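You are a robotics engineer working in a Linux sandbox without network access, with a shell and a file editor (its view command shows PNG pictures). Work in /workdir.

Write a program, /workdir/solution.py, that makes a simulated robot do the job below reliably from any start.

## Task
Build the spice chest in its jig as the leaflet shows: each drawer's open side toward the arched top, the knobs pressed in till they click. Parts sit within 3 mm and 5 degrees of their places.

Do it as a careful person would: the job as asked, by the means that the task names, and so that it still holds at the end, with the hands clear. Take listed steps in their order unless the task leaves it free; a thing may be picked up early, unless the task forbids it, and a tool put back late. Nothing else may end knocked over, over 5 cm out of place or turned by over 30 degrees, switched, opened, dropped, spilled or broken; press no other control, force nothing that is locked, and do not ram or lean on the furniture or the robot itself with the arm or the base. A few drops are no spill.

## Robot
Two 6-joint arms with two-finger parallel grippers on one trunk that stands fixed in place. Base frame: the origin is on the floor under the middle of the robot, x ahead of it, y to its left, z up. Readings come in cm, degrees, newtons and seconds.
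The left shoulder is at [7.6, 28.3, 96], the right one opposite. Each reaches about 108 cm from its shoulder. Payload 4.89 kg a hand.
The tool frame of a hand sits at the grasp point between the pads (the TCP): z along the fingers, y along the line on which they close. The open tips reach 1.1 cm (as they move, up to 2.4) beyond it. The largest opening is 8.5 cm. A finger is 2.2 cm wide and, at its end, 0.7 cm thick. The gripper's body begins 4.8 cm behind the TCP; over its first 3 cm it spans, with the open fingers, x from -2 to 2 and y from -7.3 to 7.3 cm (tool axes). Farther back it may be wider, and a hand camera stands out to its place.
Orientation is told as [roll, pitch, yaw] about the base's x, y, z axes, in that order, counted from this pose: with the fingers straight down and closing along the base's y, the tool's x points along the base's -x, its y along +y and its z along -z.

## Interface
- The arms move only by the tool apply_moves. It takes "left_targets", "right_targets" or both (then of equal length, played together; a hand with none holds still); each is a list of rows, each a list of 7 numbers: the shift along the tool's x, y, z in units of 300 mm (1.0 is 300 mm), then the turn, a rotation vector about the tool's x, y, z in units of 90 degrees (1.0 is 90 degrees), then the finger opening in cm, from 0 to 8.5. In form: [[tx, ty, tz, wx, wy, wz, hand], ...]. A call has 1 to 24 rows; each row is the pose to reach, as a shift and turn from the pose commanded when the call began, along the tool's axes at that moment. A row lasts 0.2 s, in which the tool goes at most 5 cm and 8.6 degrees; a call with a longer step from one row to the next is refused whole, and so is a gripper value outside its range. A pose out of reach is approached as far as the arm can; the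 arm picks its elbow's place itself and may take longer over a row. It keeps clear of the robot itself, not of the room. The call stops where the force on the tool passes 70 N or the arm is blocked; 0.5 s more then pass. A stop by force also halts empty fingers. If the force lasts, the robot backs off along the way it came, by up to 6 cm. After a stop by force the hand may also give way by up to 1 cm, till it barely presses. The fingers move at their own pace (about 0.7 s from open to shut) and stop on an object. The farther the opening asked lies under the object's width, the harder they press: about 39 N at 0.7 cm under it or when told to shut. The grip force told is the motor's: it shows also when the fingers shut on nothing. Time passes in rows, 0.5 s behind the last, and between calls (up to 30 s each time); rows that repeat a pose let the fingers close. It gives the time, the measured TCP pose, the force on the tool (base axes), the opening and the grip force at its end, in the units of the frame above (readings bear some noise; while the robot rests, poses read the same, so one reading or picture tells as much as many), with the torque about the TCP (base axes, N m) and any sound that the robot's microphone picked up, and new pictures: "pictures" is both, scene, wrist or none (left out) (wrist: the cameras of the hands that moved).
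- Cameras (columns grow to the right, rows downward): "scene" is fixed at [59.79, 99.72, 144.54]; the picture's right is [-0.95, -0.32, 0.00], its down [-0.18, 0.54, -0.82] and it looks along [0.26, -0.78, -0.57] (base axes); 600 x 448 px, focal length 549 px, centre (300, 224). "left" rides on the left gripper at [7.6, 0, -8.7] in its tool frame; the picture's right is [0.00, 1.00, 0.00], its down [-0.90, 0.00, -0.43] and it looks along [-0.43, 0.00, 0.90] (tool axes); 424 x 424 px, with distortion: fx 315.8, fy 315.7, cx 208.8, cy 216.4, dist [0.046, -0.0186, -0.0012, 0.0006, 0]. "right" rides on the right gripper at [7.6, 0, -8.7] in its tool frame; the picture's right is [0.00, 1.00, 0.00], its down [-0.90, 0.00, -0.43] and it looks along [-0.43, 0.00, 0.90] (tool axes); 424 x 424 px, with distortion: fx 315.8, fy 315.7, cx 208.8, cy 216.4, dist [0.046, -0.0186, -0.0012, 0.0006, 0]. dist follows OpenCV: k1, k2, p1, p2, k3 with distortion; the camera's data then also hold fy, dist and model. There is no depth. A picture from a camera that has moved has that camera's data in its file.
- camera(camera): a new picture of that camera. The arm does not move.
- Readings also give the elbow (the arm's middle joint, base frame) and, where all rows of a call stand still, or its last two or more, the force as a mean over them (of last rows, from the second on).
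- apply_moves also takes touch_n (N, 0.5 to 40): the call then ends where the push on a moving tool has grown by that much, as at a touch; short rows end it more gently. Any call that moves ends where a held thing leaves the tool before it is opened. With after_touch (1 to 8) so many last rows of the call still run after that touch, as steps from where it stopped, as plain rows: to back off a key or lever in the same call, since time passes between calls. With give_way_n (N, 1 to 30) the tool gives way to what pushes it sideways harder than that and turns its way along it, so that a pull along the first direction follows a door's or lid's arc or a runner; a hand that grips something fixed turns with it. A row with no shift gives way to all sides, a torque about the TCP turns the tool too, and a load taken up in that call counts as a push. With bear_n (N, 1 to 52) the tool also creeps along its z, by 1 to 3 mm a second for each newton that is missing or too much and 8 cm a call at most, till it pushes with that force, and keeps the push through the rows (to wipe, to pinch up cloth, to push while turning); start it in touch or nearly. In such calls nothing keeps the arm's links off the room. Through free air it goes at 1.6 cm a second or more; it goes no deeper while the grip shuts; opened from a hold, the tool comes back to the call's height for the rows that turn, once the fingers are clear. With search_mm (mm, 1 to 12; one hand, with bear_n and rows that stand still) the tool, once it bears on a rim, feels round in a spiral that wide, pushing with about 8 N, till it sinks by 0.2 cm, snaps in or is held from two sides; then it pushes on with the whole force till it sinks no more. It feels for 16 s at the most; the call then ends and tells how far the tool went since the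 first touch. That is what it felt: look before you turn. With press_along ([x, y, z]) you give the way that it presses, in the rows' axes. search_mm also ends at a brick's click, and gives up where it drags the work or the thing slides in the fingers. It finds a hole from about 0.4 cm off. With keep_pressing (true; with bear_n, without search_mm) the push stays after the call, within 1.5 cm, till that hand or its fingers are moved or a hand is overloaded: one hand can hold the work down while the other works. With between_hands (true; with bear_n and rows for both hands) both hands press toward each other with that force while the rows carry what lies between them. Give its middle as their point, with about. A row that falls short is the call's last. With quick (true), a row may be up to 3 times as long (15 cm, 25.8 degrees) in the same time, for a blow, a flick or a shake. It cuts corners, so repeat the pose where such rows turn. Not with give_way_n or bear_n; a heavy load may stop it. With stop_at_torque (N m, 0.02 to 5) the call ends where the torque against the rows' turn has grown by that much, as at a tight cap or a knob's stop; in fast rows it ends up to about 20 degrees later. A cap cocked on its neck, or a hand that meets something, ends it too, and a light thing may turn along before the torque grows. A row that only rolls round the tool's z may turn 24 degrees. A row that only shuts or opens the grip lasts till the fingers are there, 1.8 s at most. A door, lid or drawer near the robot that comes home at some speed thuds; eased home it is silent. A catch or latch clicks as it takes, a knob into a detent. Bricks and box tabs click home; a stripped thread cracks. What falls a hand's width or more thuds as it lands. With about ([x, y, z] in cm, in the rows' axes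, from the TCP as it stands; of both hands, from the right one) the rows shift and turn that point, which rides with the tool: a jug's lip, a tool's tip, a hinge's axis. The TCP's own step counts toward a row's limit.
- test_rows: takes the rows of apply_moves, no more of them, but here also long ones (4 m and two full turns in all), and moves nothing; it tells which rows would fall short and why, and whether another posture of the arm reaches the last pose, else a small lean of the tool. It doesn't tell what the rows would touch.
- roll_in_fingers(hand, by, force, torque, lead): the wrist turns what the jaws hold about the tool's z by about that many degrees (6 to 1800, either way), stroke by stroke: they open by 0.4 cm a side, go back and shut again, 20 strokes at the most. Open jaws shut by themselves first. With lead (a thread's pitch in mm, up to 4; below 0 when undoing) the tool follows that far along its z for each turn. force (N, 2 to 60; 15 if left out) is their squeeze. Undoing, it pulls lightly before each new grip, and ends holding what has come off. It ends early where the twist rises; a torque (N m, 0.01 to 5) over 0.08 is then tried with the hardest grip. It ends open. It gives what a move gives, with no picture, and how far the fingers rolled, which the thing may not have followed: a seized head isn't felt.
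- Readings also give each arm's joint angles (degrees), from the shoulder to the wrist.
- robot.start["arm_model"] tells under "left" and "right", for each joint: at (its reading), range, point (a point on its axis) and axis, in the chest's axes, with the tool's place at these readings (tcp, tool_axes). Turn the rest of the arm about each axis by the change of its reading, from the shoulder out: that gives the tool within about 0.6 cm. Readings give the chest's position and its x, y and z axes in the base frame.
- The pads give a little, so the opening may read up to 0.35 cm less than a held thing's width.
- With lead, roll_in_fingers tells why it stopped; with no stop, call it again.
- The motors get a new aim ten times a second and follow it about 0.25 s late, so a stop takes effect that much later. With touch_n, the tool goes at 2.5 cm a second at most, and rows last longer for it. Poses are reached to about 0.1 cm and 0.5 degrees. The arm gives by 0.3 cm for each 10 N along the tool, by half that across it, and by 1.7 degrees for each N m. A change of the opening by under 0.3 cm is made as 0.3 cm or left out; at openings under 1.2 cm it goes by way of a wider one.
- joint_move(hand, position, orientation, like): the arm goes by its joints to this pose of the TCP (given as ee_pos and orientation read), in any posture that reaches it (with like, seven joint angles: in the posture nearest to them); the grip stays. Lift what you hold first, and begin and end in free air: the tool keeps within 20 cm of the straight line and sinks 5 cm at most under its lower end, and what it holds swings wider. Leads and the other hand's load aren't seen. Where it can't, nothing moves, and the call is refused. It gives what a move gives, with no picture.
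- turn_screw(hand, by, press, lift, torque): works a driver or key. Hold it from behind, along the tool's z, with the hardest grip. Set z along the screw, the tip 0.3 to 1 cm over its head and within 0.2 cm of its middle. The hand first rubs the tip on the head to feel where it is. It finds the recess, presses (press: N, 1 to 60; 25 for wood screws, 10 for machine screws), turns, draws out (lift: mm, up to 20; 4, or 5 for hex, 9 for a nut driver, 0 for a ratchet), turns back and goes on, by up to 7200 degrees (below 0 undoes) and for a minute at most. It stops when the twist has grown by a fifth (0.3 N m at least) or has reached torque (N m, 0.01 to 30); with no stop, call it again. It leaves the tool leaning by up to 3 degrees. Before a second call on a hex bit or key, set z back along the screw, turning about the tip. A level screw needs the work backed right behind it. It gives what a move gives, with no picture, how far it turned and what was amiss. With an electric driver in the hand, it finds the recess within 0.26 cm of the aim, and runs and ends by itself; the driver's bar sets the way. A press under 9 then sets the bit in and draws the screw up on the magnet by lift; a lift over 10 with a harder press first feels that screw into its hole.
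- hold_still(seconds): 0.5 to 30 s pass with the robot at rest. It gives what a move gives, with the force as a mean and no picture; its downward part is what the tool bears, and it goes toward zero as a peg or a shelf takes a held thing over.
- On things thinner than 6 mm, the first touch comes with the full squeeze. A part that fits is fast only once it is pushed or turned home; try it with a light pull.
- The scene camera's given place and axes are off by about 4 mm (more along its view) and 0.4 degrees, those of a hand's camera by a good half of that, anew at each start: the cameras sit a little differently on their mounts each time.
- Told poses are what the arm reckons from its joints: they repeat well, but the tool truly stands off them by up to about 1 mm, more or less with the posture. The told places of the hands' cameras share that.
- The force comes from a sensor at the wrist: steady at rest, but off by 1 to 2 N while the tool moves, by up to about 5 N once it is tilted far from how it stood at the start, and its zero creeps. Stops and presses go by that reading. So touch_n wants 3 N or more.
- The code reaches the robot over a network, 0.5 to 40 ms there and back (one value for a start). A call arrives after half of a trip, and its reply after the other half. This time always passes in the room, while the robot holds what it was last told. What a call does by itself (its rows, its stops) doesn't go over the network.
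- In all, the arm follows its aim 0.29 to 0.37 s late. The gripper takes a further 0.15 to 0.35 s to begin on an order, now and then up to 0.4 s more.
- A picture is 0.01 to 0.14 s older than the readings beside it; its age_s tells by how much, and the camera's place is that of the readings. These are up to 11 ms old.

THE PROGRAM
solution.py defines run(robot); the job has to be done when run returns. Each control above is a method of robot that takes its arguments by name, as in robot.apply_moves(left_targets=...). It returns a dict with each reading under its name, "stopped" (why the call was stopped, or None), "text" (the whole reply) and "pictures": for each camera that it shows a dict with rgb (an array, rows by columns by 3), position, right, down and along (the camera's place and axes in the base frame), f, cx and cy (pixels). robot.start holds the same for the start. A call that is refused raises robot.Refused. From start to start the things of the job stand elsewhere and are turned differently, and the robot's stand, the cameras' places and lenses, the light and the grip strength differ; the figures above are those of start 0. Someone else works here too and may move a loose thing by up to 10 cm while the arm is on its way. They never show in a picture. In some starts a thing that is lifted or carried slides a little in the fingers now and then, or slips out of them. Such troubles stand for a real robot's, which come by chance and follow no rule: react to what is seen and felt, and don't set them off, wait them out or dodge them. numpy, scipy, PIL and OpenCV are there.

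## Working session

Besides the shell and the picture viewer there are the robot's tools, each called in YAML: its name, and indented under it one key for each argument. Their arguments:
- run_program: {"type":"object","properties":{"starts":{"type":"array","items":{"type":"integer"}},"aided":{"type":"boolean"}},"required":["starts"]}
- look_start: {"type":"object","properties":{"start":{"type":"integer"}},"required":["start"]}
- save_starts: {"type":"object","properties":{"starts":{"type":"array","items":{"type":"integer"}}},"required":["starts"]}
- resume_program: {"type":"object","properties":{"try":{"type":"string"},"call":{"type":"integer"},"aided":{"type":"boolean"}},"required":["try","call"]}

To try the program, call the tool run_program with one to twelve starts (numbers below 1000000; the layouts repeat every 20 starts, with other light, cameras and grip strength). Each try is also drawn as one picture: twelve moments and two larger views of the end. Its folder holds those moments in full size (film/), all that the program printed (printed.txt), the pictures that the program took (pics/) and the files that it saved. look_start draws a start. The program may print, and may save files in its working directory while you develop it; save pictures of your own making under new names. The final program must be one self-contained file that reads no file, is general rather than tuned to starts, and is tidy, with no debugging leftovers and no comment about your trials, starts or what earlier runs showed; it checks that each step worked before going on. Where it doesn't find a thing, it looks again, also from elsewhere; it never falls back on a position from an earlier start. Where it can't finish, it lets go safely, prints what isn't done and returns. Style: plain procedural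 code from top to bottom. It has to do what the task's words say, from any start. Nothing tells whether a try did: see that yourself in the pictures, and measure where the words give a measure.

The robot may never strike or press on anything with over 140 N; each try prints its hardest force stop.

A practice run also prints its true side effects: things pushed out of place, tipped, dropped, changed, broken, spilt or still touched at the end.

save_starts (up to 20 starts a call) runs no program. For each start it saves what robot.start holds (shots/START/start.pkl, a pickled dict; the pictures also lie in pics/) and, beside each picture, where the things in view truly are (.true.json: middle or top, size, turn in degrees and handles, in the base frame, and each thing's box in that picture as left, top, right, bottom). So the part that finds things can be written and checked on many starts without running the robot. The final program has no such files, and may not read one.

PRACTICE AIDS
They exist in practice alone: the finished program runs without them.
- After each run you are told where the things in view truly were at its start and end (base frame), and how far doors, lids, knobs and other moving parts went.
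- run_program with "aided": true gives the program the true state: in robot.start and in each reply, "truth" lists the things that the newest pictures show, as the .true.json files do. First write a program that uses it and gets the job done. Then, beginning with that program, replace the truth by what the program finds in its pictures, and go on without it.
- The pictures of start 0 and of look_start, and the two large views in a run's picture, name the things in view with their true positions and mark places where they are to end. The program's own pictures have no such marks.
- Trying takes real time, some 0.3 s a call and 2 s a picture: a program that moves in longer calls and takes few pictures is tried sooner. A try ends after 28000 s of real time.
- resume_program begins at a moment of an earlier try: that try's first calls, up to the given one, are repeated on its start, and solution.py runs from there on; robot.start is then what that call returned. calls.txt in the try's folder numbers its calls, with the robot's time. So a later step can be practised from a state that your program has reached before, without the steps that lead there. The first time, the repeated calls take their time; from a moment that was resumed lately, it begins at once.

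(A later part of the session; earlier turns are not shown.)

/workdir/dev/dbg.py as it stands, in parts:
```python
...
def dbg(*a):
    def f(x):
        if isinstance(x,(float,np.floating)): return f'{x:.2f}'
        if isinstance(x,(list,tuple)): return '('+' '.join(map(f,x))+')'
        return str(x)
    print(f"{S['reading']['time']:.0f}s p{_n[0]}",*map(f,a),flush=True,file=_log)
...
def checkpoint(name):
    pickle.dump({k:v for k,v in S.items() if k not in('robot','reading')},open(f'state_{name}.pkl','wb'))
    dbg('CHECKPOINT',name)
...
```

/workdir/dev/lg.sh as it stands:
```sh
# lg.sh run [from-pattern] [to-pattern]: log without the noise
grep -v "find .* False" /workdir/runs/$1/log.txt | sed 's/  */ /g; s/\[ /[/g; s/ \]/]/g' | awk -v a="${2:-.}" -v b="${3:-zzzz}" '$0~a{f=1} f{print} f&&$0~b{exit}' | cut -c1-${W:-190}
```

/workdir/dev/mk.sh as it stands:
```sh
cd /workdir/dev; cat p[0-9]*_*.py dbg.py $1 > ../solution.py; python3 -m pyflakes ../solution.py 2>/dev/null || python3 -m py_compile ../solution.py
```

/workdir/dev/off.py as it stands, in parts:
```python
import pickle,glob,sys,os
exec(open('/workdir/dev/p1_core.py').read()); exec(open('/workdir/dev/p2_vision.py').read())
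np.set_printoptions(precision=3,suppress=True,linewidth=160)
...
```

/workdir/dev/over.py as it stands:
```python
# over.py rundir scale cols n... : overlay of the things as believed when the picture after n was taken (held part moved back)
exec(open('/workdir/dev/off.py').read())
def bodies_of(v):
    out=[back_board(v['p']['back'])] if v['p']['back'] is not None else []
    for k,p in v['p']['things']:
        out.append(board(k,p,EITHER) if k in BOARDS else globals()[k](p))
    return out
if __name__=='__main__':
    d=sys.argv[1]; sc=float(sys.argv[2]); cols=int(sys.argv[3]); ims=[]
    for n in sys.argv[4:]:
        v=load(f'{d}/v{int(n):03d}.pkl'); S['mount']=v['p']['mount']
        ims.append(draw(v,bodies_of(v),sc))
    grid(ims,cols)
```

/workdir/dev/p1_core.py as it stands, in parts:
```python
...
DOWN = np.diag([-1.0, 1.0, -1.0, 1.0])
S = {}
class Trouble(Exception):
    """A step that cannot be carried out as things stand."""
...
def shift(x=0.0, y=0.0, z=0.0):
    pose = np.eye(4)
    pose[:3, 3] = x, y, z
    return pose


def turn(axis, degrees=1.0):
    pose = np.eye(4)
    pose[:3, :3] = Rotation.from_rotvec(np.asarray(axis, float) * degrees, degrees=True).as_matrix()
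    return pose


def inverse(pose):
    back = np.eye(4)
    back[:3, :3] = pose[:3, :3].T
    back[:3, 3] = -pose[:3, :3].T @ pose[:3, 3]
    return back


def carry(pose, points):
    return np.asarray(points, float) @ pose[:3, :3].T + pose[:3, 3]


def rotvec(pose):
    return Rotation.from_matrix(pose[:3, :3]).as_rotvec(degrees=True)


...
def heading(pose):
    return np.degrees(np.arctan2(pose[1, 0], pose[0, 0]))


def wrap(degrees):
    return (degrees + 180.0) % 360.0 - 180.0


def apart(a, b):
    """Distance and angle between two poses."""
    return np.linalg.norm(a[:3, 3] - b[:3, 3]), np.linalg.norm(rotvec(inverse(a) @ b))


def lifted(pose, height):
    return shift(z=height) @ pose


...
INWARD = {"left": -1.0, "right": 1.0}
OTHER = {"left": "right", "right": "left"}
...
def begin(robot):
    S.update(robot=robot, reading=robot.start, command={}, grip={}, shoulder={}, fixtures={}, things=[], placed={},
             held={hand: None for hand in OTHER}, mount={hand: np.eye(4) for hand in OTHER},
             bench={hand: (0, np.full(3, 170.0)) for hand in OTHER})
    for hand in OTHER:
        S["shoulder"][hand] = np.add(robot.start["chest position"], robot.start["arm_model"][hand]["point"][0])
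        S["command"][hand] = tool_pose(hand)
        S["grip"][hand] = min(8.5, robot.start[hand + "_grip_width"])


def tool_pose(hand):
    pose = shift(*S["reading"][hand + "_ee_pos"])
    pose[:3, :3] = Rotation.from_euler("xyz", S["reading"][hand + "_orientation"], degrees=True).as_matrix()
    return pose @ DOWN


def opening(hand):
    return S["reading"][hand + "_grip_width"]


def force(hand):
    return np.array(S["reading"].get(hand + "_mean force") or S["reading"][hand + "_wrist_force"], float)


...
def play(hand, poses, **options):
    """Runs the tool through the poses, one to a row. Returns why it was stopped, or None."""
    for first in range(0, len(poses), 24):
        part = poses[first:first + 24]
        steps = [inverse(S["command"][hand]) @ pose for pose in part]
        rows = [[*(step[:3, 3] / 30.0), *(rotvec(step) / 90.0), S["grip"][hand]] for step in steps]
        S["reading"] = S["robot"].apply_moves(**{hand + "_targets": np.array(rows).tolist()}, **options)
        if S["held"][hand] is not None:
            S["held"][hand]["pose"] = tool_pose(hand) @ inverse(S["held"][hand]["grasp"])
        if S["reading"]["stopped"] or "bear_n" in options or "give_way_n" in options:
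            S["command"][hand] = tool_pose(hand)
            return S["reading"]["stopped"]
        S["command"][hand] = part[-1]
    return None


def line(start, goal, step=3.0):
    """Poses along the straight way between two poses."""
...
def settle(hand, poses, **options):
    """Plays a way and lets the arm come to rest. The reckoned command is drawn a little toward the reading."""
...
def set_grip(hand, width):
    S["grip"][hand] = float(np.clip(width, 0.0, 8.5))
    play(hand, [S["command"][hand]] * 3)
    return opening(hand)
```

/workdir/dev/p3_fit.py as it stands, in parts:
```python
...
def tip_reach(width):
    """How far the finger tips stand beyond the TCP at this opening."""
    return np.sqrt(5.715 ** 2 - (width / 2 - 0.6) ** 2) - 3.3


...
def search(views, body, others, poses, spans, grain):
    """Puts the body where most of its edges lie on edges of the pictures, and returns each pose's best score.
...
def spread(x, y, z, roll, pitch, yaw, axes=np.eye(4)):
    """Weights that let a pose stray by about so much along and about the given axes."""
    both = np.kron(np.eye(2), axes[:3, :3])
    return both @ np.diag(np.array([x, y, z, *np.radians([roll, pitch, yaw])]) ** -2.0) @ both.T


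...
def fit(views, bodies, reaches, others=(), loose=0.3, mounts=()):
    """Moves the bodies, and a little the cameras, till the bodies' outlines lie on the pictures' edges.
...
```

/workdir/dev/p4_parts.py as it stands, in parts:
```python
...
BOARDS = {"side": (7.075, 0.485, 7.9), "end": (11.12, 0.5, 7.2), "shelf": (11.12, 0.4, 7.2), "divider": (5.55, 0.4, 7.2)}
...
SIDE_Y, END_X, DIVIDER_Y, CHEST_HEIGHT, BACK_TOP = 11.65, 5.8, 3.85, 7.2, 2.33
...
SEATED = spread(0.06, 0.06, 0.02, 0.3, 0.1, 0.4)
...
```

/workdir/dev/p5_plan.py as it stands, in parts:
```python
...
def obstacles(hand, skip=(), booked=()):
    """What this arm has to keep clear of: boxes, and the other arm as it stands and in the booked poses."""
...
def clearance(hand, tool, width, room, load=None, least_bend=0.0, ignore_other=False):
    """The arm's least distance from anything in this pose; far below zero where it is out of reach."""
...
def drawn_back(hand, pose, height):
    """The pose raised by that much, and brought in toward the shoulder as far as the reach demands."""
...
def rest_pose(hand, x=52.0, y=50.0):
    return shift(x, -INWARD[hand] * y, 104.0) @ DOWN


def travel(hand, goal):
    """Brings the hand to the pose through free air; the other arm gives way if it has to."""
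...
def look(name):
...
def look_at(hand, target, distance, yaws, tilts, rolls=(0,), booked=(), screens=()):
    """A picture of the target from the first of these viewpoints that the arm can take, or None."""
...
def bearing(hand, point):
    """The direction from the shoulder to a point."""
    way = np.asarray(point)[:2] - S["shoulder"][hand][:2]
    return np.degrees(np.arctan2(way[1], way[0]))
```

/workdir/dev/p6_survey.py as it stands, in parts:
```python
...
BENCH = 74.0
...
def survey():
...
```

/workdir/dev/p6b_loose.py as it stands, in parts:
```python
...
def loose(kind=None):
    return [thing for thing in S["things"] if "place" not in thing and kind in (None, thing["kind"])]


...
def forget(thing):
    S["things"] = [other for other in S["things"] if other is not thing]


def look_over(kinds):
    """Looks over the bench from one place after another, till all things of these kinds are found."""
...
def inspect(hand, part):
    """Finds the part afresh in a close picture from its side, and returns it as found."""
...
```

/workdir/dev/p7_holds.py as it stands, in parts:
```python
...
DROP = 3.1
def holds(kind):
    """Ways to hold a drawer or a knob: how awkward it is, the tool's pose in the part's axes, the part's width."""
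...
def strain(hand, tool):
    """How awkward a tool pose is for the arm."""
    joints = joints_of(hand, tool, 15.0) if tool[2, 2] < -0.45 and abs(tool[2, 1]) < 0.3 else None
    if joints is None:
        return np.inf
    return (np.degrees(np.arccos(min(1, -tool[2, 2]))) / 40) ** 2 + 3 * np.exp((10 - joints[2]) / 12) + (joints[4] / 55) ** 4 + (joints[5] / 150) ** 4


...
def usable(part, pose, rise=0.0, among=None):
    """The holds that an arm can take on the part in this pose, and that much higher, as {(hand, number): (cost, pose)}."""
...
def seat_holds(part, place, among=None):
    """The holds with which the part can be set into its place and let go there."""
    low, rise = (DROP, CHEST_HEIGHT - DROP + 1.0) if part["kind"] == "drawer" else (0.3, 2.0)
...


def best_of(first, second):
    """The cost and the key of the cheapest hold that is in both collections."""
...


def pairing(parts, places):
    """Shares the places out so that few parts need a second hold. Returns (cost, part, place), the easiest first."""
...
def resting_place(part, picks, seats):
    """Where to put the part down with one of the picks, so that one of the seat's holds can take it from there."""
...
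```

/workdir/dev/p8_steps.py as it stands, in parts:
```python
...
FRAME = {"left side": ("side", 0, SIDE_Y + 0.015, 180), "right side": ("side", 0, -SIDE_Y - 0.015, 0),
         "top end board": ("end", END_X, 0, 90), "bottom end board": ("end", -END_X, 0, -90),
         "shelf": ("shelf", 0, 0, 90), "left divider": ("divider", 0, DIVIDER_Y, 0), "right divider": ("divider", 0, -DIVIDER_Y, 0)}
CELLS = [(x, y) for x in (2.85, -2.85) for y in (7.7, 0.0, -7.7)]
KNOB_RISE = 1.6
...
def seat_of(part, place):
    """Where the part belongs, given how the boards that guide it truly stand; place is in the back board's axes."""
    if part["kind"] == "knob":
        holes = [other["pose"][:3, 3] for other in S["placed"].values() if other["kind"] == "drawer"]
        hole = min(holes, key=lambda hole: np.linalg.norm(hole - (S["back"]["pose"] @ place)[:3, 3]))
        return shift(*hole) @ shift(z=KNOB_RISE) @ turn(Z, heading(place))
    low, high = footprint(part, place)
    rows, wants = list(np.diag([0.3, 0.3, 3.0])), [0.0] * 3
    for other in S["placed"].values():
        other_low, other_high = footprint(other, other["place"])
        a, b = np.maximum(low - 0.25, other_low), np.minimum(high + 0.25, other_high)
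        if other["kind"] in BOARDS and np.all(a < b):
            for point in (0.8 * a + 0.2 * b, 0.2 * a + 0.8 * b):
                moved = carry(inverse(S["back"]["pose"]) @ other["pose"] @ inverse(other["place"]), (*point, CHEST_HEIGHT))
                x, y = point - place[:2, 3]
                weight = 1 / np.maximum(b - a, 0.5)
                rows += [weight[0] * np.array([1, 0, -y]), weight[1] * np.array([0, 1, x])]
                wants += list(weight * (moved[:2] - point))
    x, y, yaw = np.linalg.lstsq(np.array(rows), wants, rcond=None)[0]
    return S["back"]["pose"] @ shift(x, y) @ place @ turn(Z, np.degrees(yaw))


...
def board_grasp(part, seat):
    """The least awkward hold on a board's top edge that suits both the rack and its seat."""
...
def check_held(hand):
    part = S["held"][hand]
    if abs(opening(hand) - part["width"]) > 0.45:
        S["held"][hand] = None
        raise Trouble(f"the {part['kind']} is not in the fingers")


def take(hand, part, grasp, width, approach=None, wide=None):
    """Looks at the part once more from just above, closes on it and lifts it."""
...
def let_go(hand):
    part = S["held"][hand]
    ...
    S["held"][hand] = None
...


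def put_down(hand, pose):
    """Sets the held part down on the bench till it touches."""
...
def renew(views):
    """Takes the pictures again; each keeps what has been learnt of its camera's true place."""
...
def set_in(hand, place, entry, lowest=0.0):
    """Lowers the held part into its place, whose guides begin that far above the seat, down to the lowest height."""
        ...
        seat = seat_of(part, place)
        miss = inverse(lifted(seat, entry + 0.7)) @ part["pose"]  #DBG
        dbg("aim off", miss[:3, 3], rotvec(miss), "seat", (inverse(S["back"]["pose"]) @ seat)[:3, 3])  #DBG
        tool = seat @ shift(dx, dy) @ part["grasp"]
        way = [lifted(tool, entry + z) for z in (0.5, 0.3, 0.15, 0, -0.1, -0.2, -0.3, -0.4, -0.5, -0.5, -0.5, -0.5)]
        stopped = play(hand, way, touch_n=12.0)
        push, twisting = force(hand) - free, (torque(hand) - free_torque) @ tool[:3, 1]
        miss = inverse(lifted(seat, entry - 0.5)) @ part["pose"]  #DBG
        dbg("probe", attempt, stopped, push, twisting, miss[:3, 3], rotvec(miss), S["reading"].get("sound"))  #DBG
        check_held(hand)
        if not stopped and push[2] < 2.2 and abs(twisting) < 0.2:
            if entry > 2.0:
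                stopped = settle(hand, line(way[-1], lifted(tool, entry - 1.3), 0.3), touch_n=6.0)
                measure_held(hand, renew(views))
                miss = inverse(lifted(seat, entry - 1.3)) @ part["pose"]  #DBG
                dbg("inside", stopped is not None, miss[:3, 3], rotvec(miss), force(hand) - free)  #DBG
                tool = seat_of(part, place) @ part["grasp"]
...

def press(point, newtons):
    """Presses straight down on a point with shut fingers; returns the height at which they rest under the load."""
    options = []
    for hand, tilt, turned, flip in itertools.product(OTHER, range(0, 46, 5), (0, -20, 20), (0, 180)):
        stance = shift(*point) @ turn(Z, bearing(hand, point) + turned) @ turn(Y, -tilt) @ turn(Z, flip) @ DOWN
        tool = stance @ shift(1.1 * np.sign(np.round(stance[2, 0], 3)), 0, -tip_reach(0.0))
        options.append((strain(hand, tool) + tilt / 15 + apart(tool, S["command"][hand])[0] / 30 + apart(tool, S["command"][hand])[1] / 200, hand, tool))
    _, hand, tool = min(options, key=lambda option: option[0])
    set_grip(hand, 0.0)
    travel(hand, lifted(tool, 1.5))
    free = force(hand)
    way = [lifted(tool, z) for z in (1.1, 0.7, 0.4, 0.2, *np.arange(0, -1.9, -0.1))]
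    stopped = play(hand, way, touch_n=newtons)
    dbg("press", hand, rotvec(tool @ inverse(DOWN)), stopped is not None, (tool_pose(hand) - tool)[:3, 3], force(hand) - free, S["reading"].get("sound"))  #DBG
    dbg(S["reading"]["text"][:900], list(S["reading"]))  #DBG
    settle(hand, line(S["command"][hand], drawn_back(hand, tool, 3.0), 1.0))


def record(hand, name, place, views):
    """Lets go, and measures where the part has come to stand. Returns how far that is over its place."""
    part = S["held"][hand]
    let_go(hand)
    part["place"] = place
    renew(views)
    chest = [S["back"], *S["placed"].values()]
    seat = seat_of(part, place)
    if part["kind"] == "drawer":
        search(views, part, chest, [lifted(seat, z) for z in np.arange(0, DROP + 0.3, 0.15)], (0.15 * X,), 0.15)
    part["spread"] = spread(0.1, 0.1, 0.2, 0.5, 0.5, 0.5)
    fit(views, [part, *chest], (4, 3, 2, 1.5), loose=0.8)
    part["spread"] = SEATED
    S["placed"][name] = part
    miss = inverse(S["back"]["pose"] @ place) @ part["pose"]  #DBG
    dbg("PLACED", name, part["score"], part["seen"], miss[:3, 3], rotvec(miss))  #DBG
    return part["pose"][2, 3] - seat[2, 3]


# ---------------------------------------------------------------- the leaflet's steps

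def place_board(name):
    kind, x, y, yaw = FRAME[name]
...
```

```bash
cd /workdir/dev; cp p8_steps.py old/p8_v2.py; python3 - <<'E'
f='p1_core.py'; s=open(f).read()
s=s.replace('''        if S["held"][hand] is not None:
            S["held"][hand]["pose"] =''','''        S["heard"] += S["reading"].get("heard") or ""
        if S["reading"].get("heard") or "left the tool" in str(S["reading"]["stopped"]): dbg("EVENT", S["reading"].get("heard"), S["reading"]["stopped"], tool_pose(hand)[:3, 3], opening(hand))  #DBG
        if S["held"][hand] is not None:
            S["held"][hand]["pose"] =''')
s=s.replace('things=[], placed={},','things=[], placed={}, heard="",')
open(f,'w').write(s)

f='p8_steps.py'; s=open(f).read()
a=s.index('def press(point'); 
s=s[:a]+'''def press(point, newtons):
    """Presses straight down on a point with shut fingers. Returns what was heard."""
    options = []
    for hand, tilt, turned, flip in itertools.product(OTHER, range(0, 46, 5), (0, -20, 20), (0, 180)):
        stance = shift(*point) @ turn(Z, bearing(hand, point) + turned) @ turn(Y, -tilt) @ turn(Z, flip) @ DOWN
        tool = stance @ shift(1.1 * np.sign(np.round(stance[2, 0], 3)), 0, -tip_reach(0.0))
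        distance, angle = apart(tool, S["command"][hand])
        options.append((strain(hand, tool) + tilt / 8 + distance / 30 + angle / 200, hand, tool))
    for cost, hand, tool in sorted(options, key=lambda option: option[0]):
        if cost < np.inf and clearance(hand, lifted(tool, 1.5), 0.0, obstacles(hand), ignore_other=True) > 0.5:
            set_grip(hand, 0.0)
            travel(hand, lifted(tool, 1.5))
            S["heard"] = ""
            way = [lifted(tool, z) for z in (1.1, 0.7, 0.4, *np.linspace(0.2, -0.8 - newtons / 18, 21))]
            stopped = play(hand, way, touch_n=newtons)
            dbg("press", hand, rotvec(tool @ inverse(DOWN)), stopped is not None, (tool_pose(hand) - tool)[:3, 3], force(hand), S["heard"])  #DBG
            settle(hand, line(S["command"][hand], drawn_back(hand, tool, 3.0), 1.0))
            return S["heard"]
    raise Trouble("no hand can press there")


def measure_seated(name, views):
    """Measures how a part stands in its place. Returns its highest point and how far that is over where it belongs."""
    part = S["placed"][name]
    chest = [S["back"]] + [other for other in S["placed"].values() if other is not part]
    seat = seat_of(part, part["place"])
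    if part["kind"] != "knob":
        heights = np.r_[0, np.arange(0.15, max(part["pose"][2, 3] - seat[2, 3], 0) + 0.7, 0.15)]
        tilts = (0,) if part["kind"] == "drawer" or heights[-1] < 1 else (0, -1, 1, -2, 2)
        search(views, part, chest, [lifted(seat, z) @ turn(Y, tilt) for z in heights for tilt in tilts], (0.15 * X,), 0.15)
    part["spread"] = spread(0.1, 0.1, 0.2, 1.0, 0.5, 0.5)
    fit(views, [part, *chest], (4, 3, 2, 1.5), loose=0.8)
    part["spread"] = SEATED
    miss = inverse(S["back"]["pose"] @ part["place"]) @ part["pose"]  #DBG
    dbg("PLACED", name, part["score"], part["seen"], miss[:3, 3], rotvec(miss))  #DBG
    if part["score"] < 0.5 or part["seen"] < 25:
        raise Trouble(f"the {part['kind']} was not made out in its place")
    reach = {"knob": 0.0, "drawer": 1.8}.get(part["kind"], part["hull"][1][0] - 3.0)
    tops = carry(part["pose"], [(end * reach, 0, 0) for end in (1, -1)])
    top = tops[np.argmax(tops[:, 2])]
    return top + 0.7 * Z * (part["kind"] == "knob"), top[2] - seat[2, 3]


def chest_views(point):
    """A picture from each hand of this point of the chest."""
    views = [look_at(hand, point, 26.0, INWARD[hand] * np.array([45, 60, 30, 15]), (45, 35, 55), booked=[S["command"][OTHER[hand]]]) for hand in OTHER]
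    return [view for view in views if view]


def release(hand, name, place, views):
    """Lets go of the part in its place."""
    part = S["held"][hand]
    let_go(hand)
    part["place"] = place
    S["placed"][name] = part
    S["views"] = renew(views)


def make_sure(name):
    """Sees to it that a part is right down in its place, and a knob clicked in."""
    part = S["placed"][name]
    for newtons in (30.0, 35.0, 42.0, 50.0, 0.0):
        views, S["views"] = S.get("views") or chest_views(part["pose"][:3, 3]), None
        top, proud = measure_seated(name, views)
        if part["kind"] != "knob" and proud < 0.15:
            return
        if newtons and any(word in press(top, newtons) for word in ("snap", "click")) and part["kind"] == "knob":
            part["pose"] = lifted(part["pose"], -proud)
            return
    raise Trouble(f"the {part['kind']} does not go home")


# ---------------------------------------------------------------- the leaflet's steps

def holder():
    return next((hand for hand in OTHER if S["held"][hand] is not None), None)


def place_board(name):
    kind, x, y, yaw = FRAME[name]
    places = [shift(x, y, CHEST_HEIGHT) @ turn(Z, yaw + flip) for flip in ((0,) if kind in ("side", "end") else (0, 180))]
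    if not holder():
        part, place = min(itertools.product(loose(kind), places), key=lambda pair: abs(wrap(heading(S["back"]["pose"] @ pair[1]) - heading(pair[0]["pose"]))))
        grasp, approach, wide = board_grasp(part, seat_of(part, place))
        part["bound for"] = name, place
        take("left", part, grasp, 2 * BOARDS[kind][1], approach, wide)
    return put_in(0.7 if kind == "side" else CHEST_HEIGHT, 0.0)


def put_in(entry, lowest):
    hand = holder()
    name, place = S["held"][hand]["bound for"]
    release(hand, name, place, set_in(hand, place, entry, lowest))
    return name


def fetch(kind, places):
    """Takes up a loose part in a hold that suits one of the places, putting it down on the way if it has to."""
    if not loose(kind):
        look_over([kind])
    if not loose(kind):
        raise Trouble(f"no {kind} is to be seen")
    _, part, place = pairing(loose(kind), places)[0]
    ways = holds(kind)
    for _ in range(4):
        part = inspect(min(OTHER, key=lambda hand: np.linalg.norm(part["pose"][:3, 3] - S["shoulder"][hand])), part)
        place = next((place for _, other, place in pairing(loose(kind), places) if other is part), place)
        picks, seats = usable(part, part["pose"]), seat_holds(part, place)
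        key, rest = best_of(picks, seats)[1], None
        if key is None:
            key, rest = resting_place(part, picks, seats)
        hand, (_, grasp, width) = key[0], ways[key[1]]
        part["pose"] = picks[key][1]
        dbg("plan", kind, hand, part["pose"][:3, 3], "tilt", np.degrees(np.arccos(-(part["pose"] @ grasp)[2, 2])), np.degrees(np.arccos(-grasp[2, 2])), "camera up", grasp[2, 0], width, "via", None if rest is None else rest[:3, 3], place[:2, 3])  #DBG
        if rest is None:
            spin = heading(seats[key][1]) - heading(place) if kind == "knob" else 0.0
            part["bound for"] = (kind, *place[:2, 3]), place @ turn(Z, spin)
            return take(hand, part, grasp, width)
        part["bound for"] = None
        take(hand, part, grasp, width)
        put_down(hand, rest)
    raise Trouble(f"the {kind} does not come to lie so that it can be set in")


def place_drawer():
    if not holder():
        fetch("drawer", [shift(x, y, CHEST_HEIGHT) @ turn(Z, -90) for x, y in CELLS if ("drawer", x, y) not in S["placed"]])
    return put_in(CHEST_HEIGHT, DROP)


def place_knob():
    if not holder():
        fetch("knob", [shift(x, y, CHEST_HEIGHT + KNOB_RISE) for x, y in CELLS if ("knob", x, y) not in S["placed"]])
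    return put_in(0.9, 0.2)
'''
s=s.replace('''    if abs(opening(hand) - part["width"]) > 0.45:
        S["held"][hand] = None
''','''    if abs(opening(hand) - part["width"]) > 0.45:
''')
s=s.replace(', S["reading"].get("sound"))',')')
s=s.replace('''        if other["kind"] in BOARDS and np.all(a < b):''','''        if other is not part and other["kind"] in BOARDS and np.all(a < b):''')
open(f,'w').write(s)
E
cat > p9_run.py <<'E'


def recover():
    """After a mishap: gets the hands clear, and gives up a part that is no longer in the fingers."""
    for hand in OTHER:
        part = S["held"][hand]
        if part is not None and abs(opening(hand) - part["width"]) > 0.45:
            dbg("LOST", part["kind"], opening(hand), tool_pose(hand)[:3, 3], part["pose"][:3, 3])  #DBG
            look(hand), look(OTHER[hand])  #DBG
            S["held"][hand] = None
            forget(part)
            if part["kind"] in BOARDS: raise RuntimeError("board lost")  #DBG
        if S["command"][hand][2, 3] < BENCH + 20:
            settle(hand, line(S["command"][hand], drawn_back(hand, S["command"][hand], 6.0), 1.0), touch_n=15.0)


def attempt(step, *details):
    """Carries out a step, going at it afresh after each mishap."""
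    for left in range(5, -1, -1):
        try:
            return step(*details)
        except Trouble as trouble:
            dbg("TROUBLE", trouble, S["reading"]["stopped"])  #DBG
            if not left:
                raise
            recover()


def run(robot):
    begin(robot)
    survey()
    travel("left", rest_pose("left"))
    look_over(["block", "drawer"])
    del S["fixtures"]["unseen"]
    checkpoint("survey")  #DBG
    for name in FRAME:
        attempt(make_sure, attempt(place_board, name))
        checkpoint(name.replace(" ", "_"))  #DBG
    for step in [place_drawer] * 6 + [place_knob] * 6:
        attempt(make_sure, attempt(step))
        checkpoint(str(len(S["placed"])))  #DBG
    for hand in OTHER:
        travel(hand, rest_pose(hand))
    dbg("DONE")  #DBG
E
: > none.py; sh mk.sh none.py
cat > sum.sh <<'E'
for d in /workdir/runs/$1_start*; do n=$(basename $d); echo "== $n: $(grep -c CHECKPOINT $d/log.txt) steps $(tail -1 $d/log.txt | cut -c1-60) $(grep -c 'probe [1-9]' $d/log.txt) reprobes $(grep -c ' press ' $d/log.txt) presses"; sh /workdir/dev/lg.sh $n | grep "TROUBLE\|LOST\|probe [3-9]\|EVENT" | grep -v "EVENT snap None" | cut -c1-150 | head -${2:-8}; done
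E
```

```text
(no output)
```

run_program:
  starts: [40,43,44,47]

```text
start 40: the program crashed; ended at 64 s after 30 calls; force stops 0; side effects: none; picture: runs/022_start40/film.png
truly, at the start (base frame, cm): divider middle [76.2, 45.2, 78.4], turned -69.0 degrees; side board middle [79.8, 46.6, 78.7], turned -69.0 degrees; divider middle [83.5, 48.0, 78.4], turned 111.0 degrees; side board middle [87.1, 49.4, 78.7], turned 111.0 degrees; end board middle [90.7, 50.8, 78.4], turned -69.0 degrees; notched shelf board middle [94.4, 52.2, 78.4], turned -69.0 degrees; end board middle [98.0, 53.6, 78.4], turned 111.0 degrees; spice drawer middle [69.7, 2.1, 77.6], turned -48.0 degrees; spice drawer middle [81.7, -9.2, 77.6], turned 122.0 degrees; spice drawer middle [94.8, -32.5, 77.6], turned 13.0 degrees; spice drawer middle [91.3, -8.4, 77.6], turned -106.0 degrees; spice drawer middle [92.3, -18.0, 77.6], turned -168.0 degrees; spice drawer middle [81.7, -24.4, 77.6], turned 4.0 degrees; turned knob middle [98.1, -7.4, 75.0], turned 179.0 degrees; turned knob middle [63.6, 18.9, 75.0], turned 148.0 degrees; turned knob middle [104.2, -7.6, 75.0], turned 173.0 degrees
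truly, at the end (base frame, cm): divider middle [76.2, 45.2, 78.4], turned -69.0 degrees; side board middle [79.8, 46.6, 78.7], turned -69.0 degrees; divider middle [83.5, 48.0, 78.4], turned 111.0 degrees; side board middle [87.1, 49.4, 78.7], turned 111.0 degrees; end board middle [90.7, 50.8, 78.4], turned -69.0 degrees; notched shelf board middle [94.4, 52.2, 78.4], turned -69.0 degrees; end board middle [98.0, 53.6, 78.4], turned 111.0 degrees; spice drawer middle [69.7, 2.1, 77.6], turned -48.0 degrees; spice drawer middle [94.8, -32.5, 77.6], turned 13.0 degrees; spice drawer middle [91.3, -8.4, 77.6], turned -106.0 degrees; spice drawer middle [92.3, -18.0, 77.6], turned -168.0 degrees; turned knob middle [63.6, 18.9, 75.0], turned 148.0 degrees; turned knob middle [75.9, -18.9, 74.8], turned -85.0 degrees; turned knob middle [62.4, 13.0, 74.8], turned -109.0 degrees; turned knob middle [61.4, -1.9, 75.6], turned -40.0 degrees; board stand middle [87.1, 49.4, 75.1], turned -69.0 degrees
Traceback (most recent call last):
  File "solution.py", line 1600, in run
    survey()
    ~~~~~~^^
  File "solution.py", line 941, in survey
    raise Trouble("the boards in the rack were not made out")
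<run_path>.Trouble: the boards in the rack were not made out

start 43: the program crashed; ended at 100 s after 46 calls; force stops 0; side effects: none; picture: runs/022_start43/film.png
truly, at the start (base frame, cm): divider middle [71.1, 26.8, 78.4], turned -74.0 degrees; side board middle [74.8, 27.8, 78.7], turned -74.0 degrees; divider middle [78.6, 28.9, 78.4], turned 106.0 degrees; side board middle [82.3, 30.0, 78.7], turned 106.0 degrees; end board middle [86.1, 31.1, 78.4], turned -74.0 degrees; notched shelf board middle [89.8, 32.2, 78.4], turned -74.0 degrees; end board middle [93.6, 33.3, 78.4], turned 106.0 degrees; spice drawer middle [68.0, -42.8, 77.6], turned 46.0 degrees; spice drawer middle [89.4, -20.0, 77.6], turned 82.0 degrees; spice drawer middle [69.6, -8.8, 77.6], turned 19.0 degrees; spice drawer middle [89.7, -48.3, 77.6], turned 86.0 degrees; spice drawer middle [108.7, -25.9, 77.6], turned -122.0 degrees; spice drawer middle [81.9, -47.3, 77.6], turned 85.0 degrees; turned knob middle [92.8, -37.9, 75.0], turned 140.0 degrees; turned knob middle [62.3, -23.7, 75.6], turned 35.0 degrees; turned knob middle [89.5, -32.5, 75.0], turned 149.0 degrees
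truly, at the end (base frame, cm): divider middle [71.1, 26.8, 78.4], turned -74.0 degrees; side board middle [74.8, 27.8, 78.7], turned -74.0 degrees; divider middle [78.6, 28.9, 78.4], turned 106.0 degrees; side board middle [82.3, 30.0, 78.8], turned 106.0 degrees; end board middle [86.1, 31.1, 78.4], turned -74.0 degrees; notched shelf board middle [89.8, 32.2, 78.4], turned -74.0 degrees; end board middle [93.6, 33.3, 78.4], turned 106.0 degrees; spice drawer middle [68.0, -42.8, 77.6], turned 46.0 degrees; spice drawer middle [89.4, -20.0, 77.6], turned 82.0 degrees; spice drawer middle [69.6, -8.8, 77.6], turned 19.0 degrees; spice drawer middle [89.7, -48.3, 77.6], turned 86.0 degrees; spice drawer middle [108.7, -25.9, 77.6], turned -122.0 degrees; spice drawer middle [81.9, -47.3, 77.6], turned 85.0 degrees; turned knob middle [92.8, -37.9, 75.0], turned 140.0 degrees; turned knob middle [62.3, -23.7, 75.6], turned 35.0 degrees; turned knob middle [89.5, -32.5, 75.0], turned 149.0 degrees
Traceback (most recent call last):
  File "solution.py", line 1590, in attempt
    return step(*details)
  File "solution.py", line 1521, in place_board
    take("left", part, grasp, 2 * BOARDS[kind][1], approach, wide)
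    ~~~~^^^^^^^^^^^^^^^^^^^^^^^^^^^^^^^^^^^^^^^^^^^^^^^^^^^^^^^^^^
  File "solution.py", line 1329, in take
    check_held(hand)
    ~~~~~~~~~~^^^^^^
  File "solution.py", line 1301, in check_held
    raise Trouble(f"the {part['kind']} is not in the fingers")
<run_path>.Trouble: the side is not in the fingers

During handling of the above exception, another exception occurred:

Traceback (most recent call last):
  File "solution.py", line 1606, in run
    attempt(make_sure, attempt(place_board, name))
                       ~~~~~~~^^^^^^^^^^^^^^^^^^^
  File "solution.py", line 1595, in attempt
    recover()
    ~~~~~~~^^
  File "solution.py", line 1581, in recover
    if part["kind"] in BOARDS: raise RuntimeError("board lost")  #DBG
                               ^^^^^^^^^^^^^^^^^^^^^^^^^^^^^^^^
RuntimeError: board lost

start 44: the program crashed; ended at 1157 s after 537 calls; force stops 0; side effects: none; picture: runs/022_start44/film.png
truly, at the start (base frame, cm): divider middle [73.8, 38.9, 78.4], turned -95.0 degrees; side board middle [77.6, 38.5, 78.7], turned -95.0 degrees; divider middle [81.5, 38.2, 78.4], turned 85.0 degrees; side board middle [85.4, 37.8, 78.7], turned 85.0 degrees; end board middle [89.3, 37.5, 78.4], turned -95.0 degrees; notched shelf board middle [93.2, 37.1, 78.4], turned -95.0 degrees; end board middle [97.1, 36.8, 78.4], turned 85.0 degrees; spice drawer middle [85.6, -19.2, 77.6], turned 122.0 degrees; spice drawer middle [107.5, -33.1, 77.6], turned -119.0 degrees; spice drawer middle [89.3, -29.2, 77.6], turned -140.0 degrees; spice drawer middle [98.9, -22.0, 77.6], turned 177.0 degrees; spice drawer middle [74.6, -38.3, 77.6], turned -142.0 degrees; spice drawer middle [94.9, -42.3, 77.6], turned 55.0 degrees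; turned knob middle [96.9, -14.6, 75.0], turned 156.0 degrees; turned knob middle [85.8, -12.2, 74.8], turned 26.0 degrees; turned knob middle [79.8, -15.1, 74.8], turned -26.0 degrees
truly, at the end (base frame, cm): divider middle [85.1, 9.7, 79.9], turned -180.0 degrees; side board middle [85.1, 17.6, 79.5], turned -180.0 degrees; divider middle [85.1, 2.1, 79.9], turned 0.0 degrees; side board middle [85.1, -5.7, 79.5], turned 0.0 degrees; end board middle [79.2, 5.9, 79.9], turned -90.0 degrees; notched shelf board middle [85.1, 5.9, 79.9], turned -90.0 degrees; end board middle [90.9, 5.9, 79.9], turned 90.0 degrees; spice drawer middle [82.3, 5.9, 79.9], turned -90.0 degrees; spice drawer middle [88.0, 13.6, 79.9], turned -90.0 degrees; spice drawer middle [88.0, 5.9, 79.9], turned -90.0 degrees; spice drawer middle [82.2, 13.6, 79.9], turned -90.0 degrees; spice drawer middle [88.0, -1.8, 79.9], turned -90.0 degrees; spice drawer middle [82.2, -1.8, 79.9], turned -90.0 degrees; turned knob middle [96.9, -14.6, 75.0], turned 156.0 degrees; turned knob middle [85.8, -12.2, 74.8], turned 26.0 degrees; turned knob middle [88.0, -1.8, 84.2], turned -175.0 degrees
Traceback (most recent call last):
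  File "solution.py", line 1609, in run
    attempt(make_sure, attempt(step))
                       ~~~~~~~^^^^^^
  File "solution.py", line 1590, in attempt
    return step(*details)
  File "solution.py", line 1568, in place_knob
    fetch("knob", [shift(x, y, CHEST_HEIGHT + KNOB_RISE) for x, y in CELLS if ("knob", x, y) not in S["placed"]])
    ~~~~~^^^^^^^^^^^^^^^^^^^^^^^^^^^^^^^^^^^^^^^^^^^^^^^^^^^^^^^^^^^^^^^^^^^^^^^^^^^^^^^^^^^^^^^^^^^^^^^^^^^^^^^^
  File "solution.py", line 1553, in fetch
    return take(hand, part, grasp, width)
  File "solution.py", line 1313, in take
    raise Trouble(f"the {kind} is not where it was")
<run_path>.Trouble: the knob is not where it was

start 47: the program crashed; ended at 876 s after 417 calls; force stops 0; side effects: none; picture: runs/022_start47/film.png
truly, at the start (base frame, cm): divider middle [75.9, 37.5, 78.4], turned -95.0 degrees; side board middle [79.8, 37.2, 78.7], turned -95.0 degrees; divider middle [83.7, 36.8, 78.4], turned 85.0 degrees; side board middle [87.6, 36.5, 78.7], turned 85.0 degrees; end board middle [91.5, 36.2, 78.4], turned -95.0 degrees; notched shelf board middle [95.4, 35.9, 78.4], turned -95.0 degrees; end board middle [99.3, 35.6, 78.4], turned 85.0 degrees; spice drawer middle [79.4, -12.9, 77.6], turned 178.0 degrees; spice drawer middle [78.1, -44.9, 77.6], turned 31.0 degrees; spice drawer middle [88.4, -25.3, 77.6], turned 52.0 degrees; spice drawer middle [96.8, -14.0, 77.6], turned -59.0 degrees; spice drawer middle [88.1, -34.8, 77.6], turned 154.0 degrees; spice drawer middle [106.8, -32.3, 77.6], turned -19.0 degrees; turned knob middle [66.3, -36.8, 75.0], turned 57.0 degrees; turned knob middle [68.2, -28.6, 75.0], turned 71.0 degrees; turned knob middle [62.4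, -30.7, 75.0], turned 61.0 degrees
truly, at the end (base frame, cm): divider middle [85.0, 2.1, 79.9], turned 180.0 degrees; side board middle [85.0, 17.6, 79.5], turned 180.0 degrees; divider middle [85.0, 9.8, 79.9], turned 0.0 degrees; side board middle [84.9, -5.7, 79.5], turned 0.0 degrees; end board middle [79.1, 5.9, 79.9], turned -90.0 degrees; notched shelf board middle [85.0, 5.9, 79.9], turned -90.0 degrees; end board middle [90.8, 5.9, 79.9], turned 90.0 degrees; spice drawer middle [82.1, 13.6, 79.9], turned -90.0 degrees; spice drawer middle [87.8, -1.7, 79.9], turned -90.0 degrees; spice drawer middle [82.0, -1.7, 79.9], turned -90.0 degrees; spice drawer middle [87.8, 5.9, 79.9], turned -90.0 degrees; spice drawer middle [82.1, 5.9, 79.9], turned -90.0 degrees; spice drawer middle [87.8, 13.6, 79.9], turned -90.0 degrees; turned knob middle [100.7, -39.8, 74.8], turned 52.0 degrees; turned knob middle [89.9, -46.4, 74.8], turned -31.0 degrees; arched back board middle [86.8, 6.0, 75.6], turned -90.0 degrees
Traceback (most recent call last):
  File "solution.py", line 1609, in run
    attempt(make_sure, attempt(step))
                       ~~~~~~~^^^^^^
  File "solution.py", line 1590, in attempt
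    return step(*details)
  File "solution.py", line 1568, in place_knob
    fetch("knob", [shift(x, y, CHEST_HEIGHT + KNOB_RISE) for x, y in CELLS if ("knob", x, y) not in S["placed"]])
    ~~~~~^^^^^^^^^^^^^^^^^^^^^^^^^^^^^^^^^^^^^^^^^^^^^^^^^^^^^^^^^^^^^^^^^^^^^^^^^^^^^^^^^^^^^^^^^^^^^^^^^^^^^^^^
  File "solution.py", line 1553, in fetch
    return take(hand, part, grasp, width)
  File "solution.py", line 1313, in take
    raise Trouble(f"the {kind} is not where it was")
<run_path>.Trouble: the knob is not where it was
```

```bash
cd /workdir/dev; sh sum.sh 022
```

```text
== 022_start40: 0 steps 64s p13 boards [0.01 0.21 0.39 0.17 0.24 0.49 0.42] 0 reprobes 0 presses
== 022_start43: 1 steps 100s p18 LOST side 0.00 [82.37 30.01 87.35] [82.37 30.01 88. 0 reprobes 0 presses
100s p18 EVENT None stopped in row 8 (left hand): the held thing left the tool; the commanded pose is now the measured one [82.37 30.01 87.35] 0.00
100s p18 TROUBLE the side is not in the fingers stopped in row 8 (left hand): the held thing left the tool; the commanded pose is now the measured one
100s p18 LOST side 0.00 [82.37 30.01 87.35] [82.37 30.01 88.85]
== 022_start44: 17 steps 1157s p186 TROUBLE the knob is not where it was None 1 reprobes 3 presses
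781s p142 EVENT thud stopped in row 13 (right hand): the held thing left the tool; the commanded pose is now the measured one [80.68 -10.41 91.03] 0.0
781s p142 TROUBLE the right arm stopped on its way: stopped in row 13 (right hand): the held thing left the tool; the commanded pose is now the measur
781s p142 LOST knob 0.00 [80.68 -10.41 91.03] [80.57 -9.68 89.34]
792s p145 TROUBLE the knob was not made out where it lay None
857s p153 EVENT snap stopped in row 22 (left hand): the force on the tool changed by as much as was asked; the commanded pose now lies on the row's li
865s p154 TROUBLE the knob was not made out where it lay None
975s p164 EVENT snap stopped in row 23 (left hand): the force on the tool changed by as much as was asked; the commanded pose now lies on the row's li
990s p166 TROUBLE the knob is not where it was None
== 022_start47: 14 steps 876s p152 TROUBLE the knob is not where it was None 0 reprobes 0 presses
792s p142 TROUBLE the knob is not where it was None
812s p144 TROUBLE the knob is not where it was None
828s p146 TROUBLE the knob is not where it was None
844s p148 TROUBLE the knob is not where it was None
860s p150 TROUBLE the knob is not where it was None
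876s p152 TROUBLE the knob is not where it was None
```

```bash
cd /workdir/dev; sh lg.sh 022_start40; sh lg.sh 022_start47 "CHECKPOINT 13" | grep -v pairing | head -8;  sh lg.sh 022_start44 "CHECKPOINT 13" | grep -v "pairing\|aim off\|gripped\|lifted" | cut -c1-140 | head -64; python3 over.py /workdir/runs/022_start47 1.5 2 141 142
```

```text
6s p2 survey 0.94 [84.75 16.25] 0.00 0.49 [83.25 48.] 22.00
10s p3 leaflet [19.84 0.5 -2.83] 0.02 61.29 1.00
26s p7 calibrate left 6 [84.91 15.98 76.33] [0. -0. -0.02] 0.93 [0.05 0.1 -0.55] [0.14 -0.38 0.01]
49s p11 calibrate right 10 [84.92 16.01 76.33] [0. -0.01 -0.03] 0.95 [0.02 0.23 0.02] [0.13 -0.12 -0.08]
64s p13 boards [0.01 0.21 0.39 0.17 0.24 0.49 0.42]
780s p140 CHECKPOINT 13
785s p141 find knob True 0.94 86.00 1 [89.16 -45.89 75.06] 156.36 0.29
785s p141 plan knob right [89.16 -45.89 75.06] tilt 43.00 30.00 camera up 0.50 2.00 via None [-2.85 -7.7]
792s p142 before pick knob right 1.00 24.00 [0. 0. 0.] [0. 0. 0.]
792s p142 TROUBLE the knob is not where it was None
805s p143 find knob True 0.91 85.00 1 [89.16 -45.89 75.06] 158.44 0.29
805s p143 plan knob right [89.16 -45.89 75.06] tilt 43.28 30.00 camera up 0.50 2.00 via None [-2.85 -7.7]
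812s p144 before pick knob right 0.96 24.00 [0. 0. 0.] [0. 0. 0.]
755s p140 CHECKPOINT 13
762s p141 find knob True 0.93 87.00 1 [78.86 -15.23 75.06] 175.48 0.30
762s p141 plan knob right [78.86 -15.23 75.06] tilt 27.63 45.00 camera up 0.71 2.00 via None [-2.85 -7.7]
770s p142 before pick knob right 0.92 53.00 [0.02 -0.06 -0.01] [4.41 0.94 -2.13]
781s p142 EVENT thud stopped in row 13 (right hand): the held thing left the tool; the commanded pose is now the measured one [80.68 -10.41 
781s p142 TROUBLE the right arm stopped on its way: stopped in row 13 (right hand): the held thing left the tool; the commanded pose is now 
781s p142 LOST knob 0.00 [80.68 -10.41 91.03] [80.57 -9.68 89.34]
792s p145 TROUBLE the knob was not made out where it lay None
801s p146 find knob True 0.76 92.00 1 [82.07 -44.07 75.07] -95.46 0.28
801s p146 find knob True 0.93 91.00 1 [66.45 -33.25 75.] -62.03 0.04
801s p146 find knob True 0.59 46.00 1 [83.65 -44.89 76.5] 0.12 1.00
801s p146 plan knob right [66.45 -33.25 75.] tilt 35.46 52.50 camera up -0.79 2.00 via None [-2.85 0.]
811s p147 before pick knob right 1.00 80.00 [0.02 0.07 -0.] [0.35 -4.08 1.55]
829s p149 held 0.84 115.00 [0.13 -0.08 0.13] [0.01 1.86 0.] (1.00 0.90 1.00 0.90 0.80 0.20 0.00 1.00 1.00 1.00 1.00 1.00 1.00 1.00)
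832s p151 held 0.85 110.00 [-0. 0.01 -0.03] [0.02 -0.61 0.] (1.00 0.80 1.00 0.90 0.70 0.10 0.70 1.00 1.00 1.00 1.00 1.00 1.00 1.00)
836s p151 probe 0 None [-0.01 -0.52 -0.22] -0.03 [0. -0.01 -0.01] [-0.17 -0.35 -0.06]
838s p151 down False [-0.01 -0.02 0.16] [-0.21 -0.4 -0.14] [0.03 -0.01 0.06]
841s p153 PLACED (knob -2.85 0.00) 0.78 129.00 [-0.09 0.1 0.12] [-0.54 -0.39 -0.23]
857s p153 EVENT snap stopped in row 22 (left hand): the force on the tool changed by as much as was asked; the commanded pose now lies on th
857s p153 press left [0. 0. -45.33] True [0.07 -0. -0.17] [-1.8 0.6 4.6] snap
859s p153 CHECKPOINT 14
865s p154 TROUBLE the knob was not made out where it lay None
878s p155 find knob True 0.99 90.00 1 [86.69 -46.03 74.99] -106.99 0.00
878s p155 plan knob right [86.69 -46.03 74.99] tilt 0.28 90.00 camera up -1.00 2.00 via [66.96 -36.03 74.99] [2.85 -7.7]
885s p156 before pick knob right 0.91 92.00 [-0.06 -0.02 -0.03] [-5.81 2.19 0.57]
900s p156 put down False [0.03 -0.07 0.01] [-0.15 -1.45 0.3]
909s p157 find knob True 0.99 84.00 1 [67.05 -36.07 74.98] -108.36 0.05
909s p157 find knob True 0.74 47.00 1 [81.04 -17.34 75.01] -152.90 0.13
909s p157 find knob True 0.57 51.00 1 [77.64 -20.58 77.14] -119.15 0.34
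909s p157 plan knob right [67.05 -36.07 74.98] tilt 42.29 45.00 camera up -0.71 2.00 via None [2.85 0.]
917s p158 before pick knob right 0.98 84.00 [-0.08 0.02 -0.02] [1.74 3.48 1.42]
946s p160 held 0.83 117.00 [0.24 -0.06 0.32] [0.01 2.88 0.] (1.00 0.90 0.90 1.00 0.90 0.80 0.00 0.90 1.00 1.00 1.00 1.00 1.00 1.00 0.80)
949s p162 held 0.79 105.00 [0.03 0.02 0.01] [-0.02 0.55 -0.01] (1.00 0.90 0.80 1.00 0.90 0.50 0.00 0.80 1.00 1.00 1.00 1.00 1.00 1.00 0.70)
952s p162 probe 0 None [-0.02 -0.03 -0.14] 0.04 [-0.01 -0.03 0.02] [-0.02 0.03 -0.]
954s p162 down False [0. -0.01 0.25] [0.19 0.04 0.19] [0.03 0.06 0.02]
958s p164 PLACED (knob 2.85 0.00) 0.74 125.00 [-0.1 0.11 0.11] [-0.25 -0.01 -0.18]
975s p164 EVENT snap stopped in row 23 (left hand): the force on the tool changed by as much as was asked; the commanded pose now lies on th
975s p164 press left [0. 0. -43.76] True [0.07 -0.04 -0.16] [-1.2 0.4 3.6] snap
977s p164 CHECKPOINT 15
983s p165 find knob True 0.85 89.00 1 [82.1 -44.08 74.99] 41.38 -0.04
983s p165 plan knob right [82.1 -44.08 74.99] tilt 39.71 52.50 camera up -0.79 2.00 via None [-2.85 7.7]
990s p166 before pick knob right 0.30 82.00 [0. 0. 0.] [0. 0. 0.]
990s p166 TROUBLE the knob is not where it was None
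1003s p167 gone knob [81.04 -17.34 75.01] 0.25 69.00
1003s p167 find knob True 0.92 83.00 1 [81.13 -17.42 75.06] 15.35 0.37
1003s p167 plan knob right [81.13 -17.42 75.06] tilt 15.95 52.50 camera up -0.79 2.00 via None [2.85 -7.7]
1010s p168 before pick knob right 0.99 80.00 [-0.01 -0.02 0.01] [-4.45 -0.31 -1.6]
1036s p170 held 0.93 89.00 [-0.12 -0.04 0.05] [0. -1.15 0.] (1.00 0.70 0.90 1.00 0.90 0.80 1.00 0.70 1.00 0.00 1.00 0.90 1.00 1.00 0.70 0.70
1039s p172 held 0.88 89.00 [0. 0.01 -0.01] [0. 0.38 -0.] (1.00 0.70 0.90 0.90 0.90 0.90 1.00 0.60 1.00 1.00 1.00 1.00 1.00 1.00 0.70 0.60)
1043s p172 probe 0 None [0.33 -0.27 0.04] 0.05 [0.02 0.01 -0.] [0.24 -0.07 0.18]
1045s p172 down False [0.02 -0. 0.2] [0.28 -0.23 0.] [0.04 -0.02 0.04]
1048s p174 PLACED (knob 2.85 -7.70) 0.83 128.00 [-0.11 0.15 0.11] [0.13 -0.12 0.02]
1059s p174 EVENT snap stopped in row 24 (right hand): the force on the tool changed by as much as was asked; the commanded pose now lies on 
1059s p174 press right [2.28 -9.83 26.09] True [0.06 -0. -0.17] [-0.8 -1. 3.6] snap
1061s p174 CHECKPOINT 16
1067s p175 find knob True 0.76 91.00 1 [82.11 -44.07 74.99] 56.01 -0.06
1067s p175 plan knob right [82.11 -44.07 74.99] tilt 41.16 52.50 camera up -0.79 2.00 via None [-2.85 -7.7]
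1074s p176 before pick knob right 0.31 81.00 [0. 0. 0.] [0. 0. 0.]
1074s p176 TROUBLE the knob is not where it was None
1084s p177 find knob True 0.78 93.00 1 [82.14 -44.07 74.99] 66.81 -0.09
1084s p177 plan knob right [82.14 -44.07 74.99] tilt 42.45 52.50 camera up -0.79 2.00 via None [-2.85 -7.7]
1091s p178 before pick knob right 0.28 79.00 [0. 0. 0.] [0. 0. 0.]
1091s p178 TROUBLE the knob is not where it was None
1101s p179 find knob True 0.81 93.00 1 [82.12 -44.06 74.99] 58.90 -0.06
```

View /tmp/a.png

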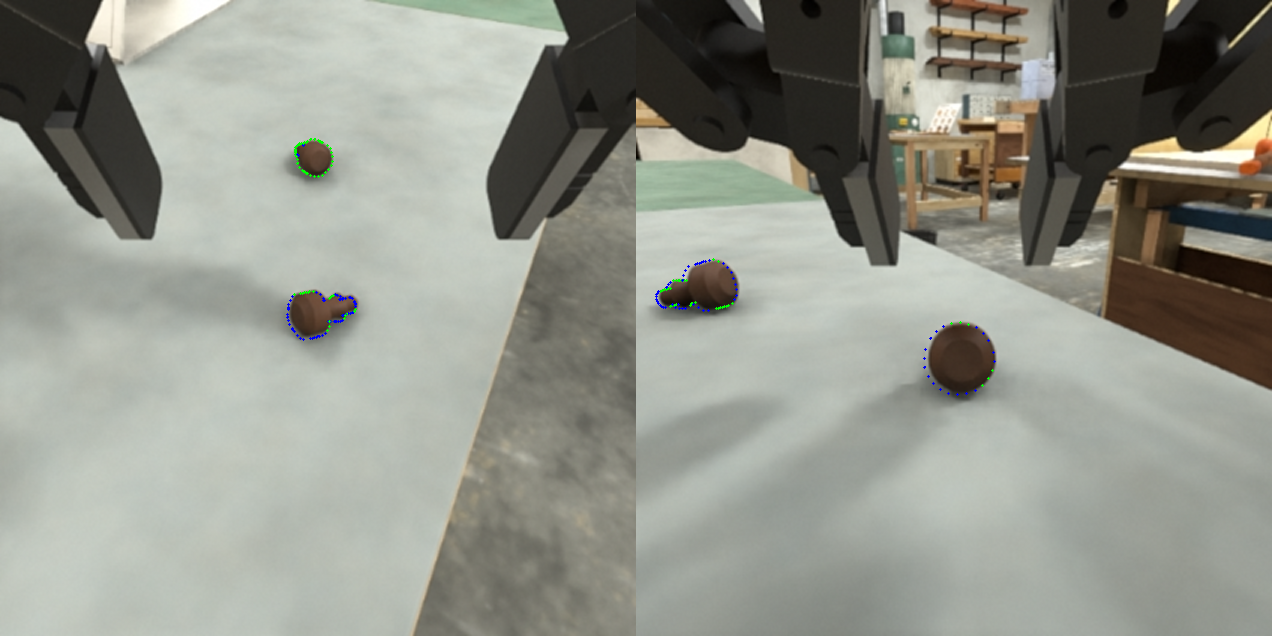

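```bash
cd /workdir/dev; python3 over.py /workdir/runs/022_start44 1.2 3 175 176 177
```

```text
(no output)
```

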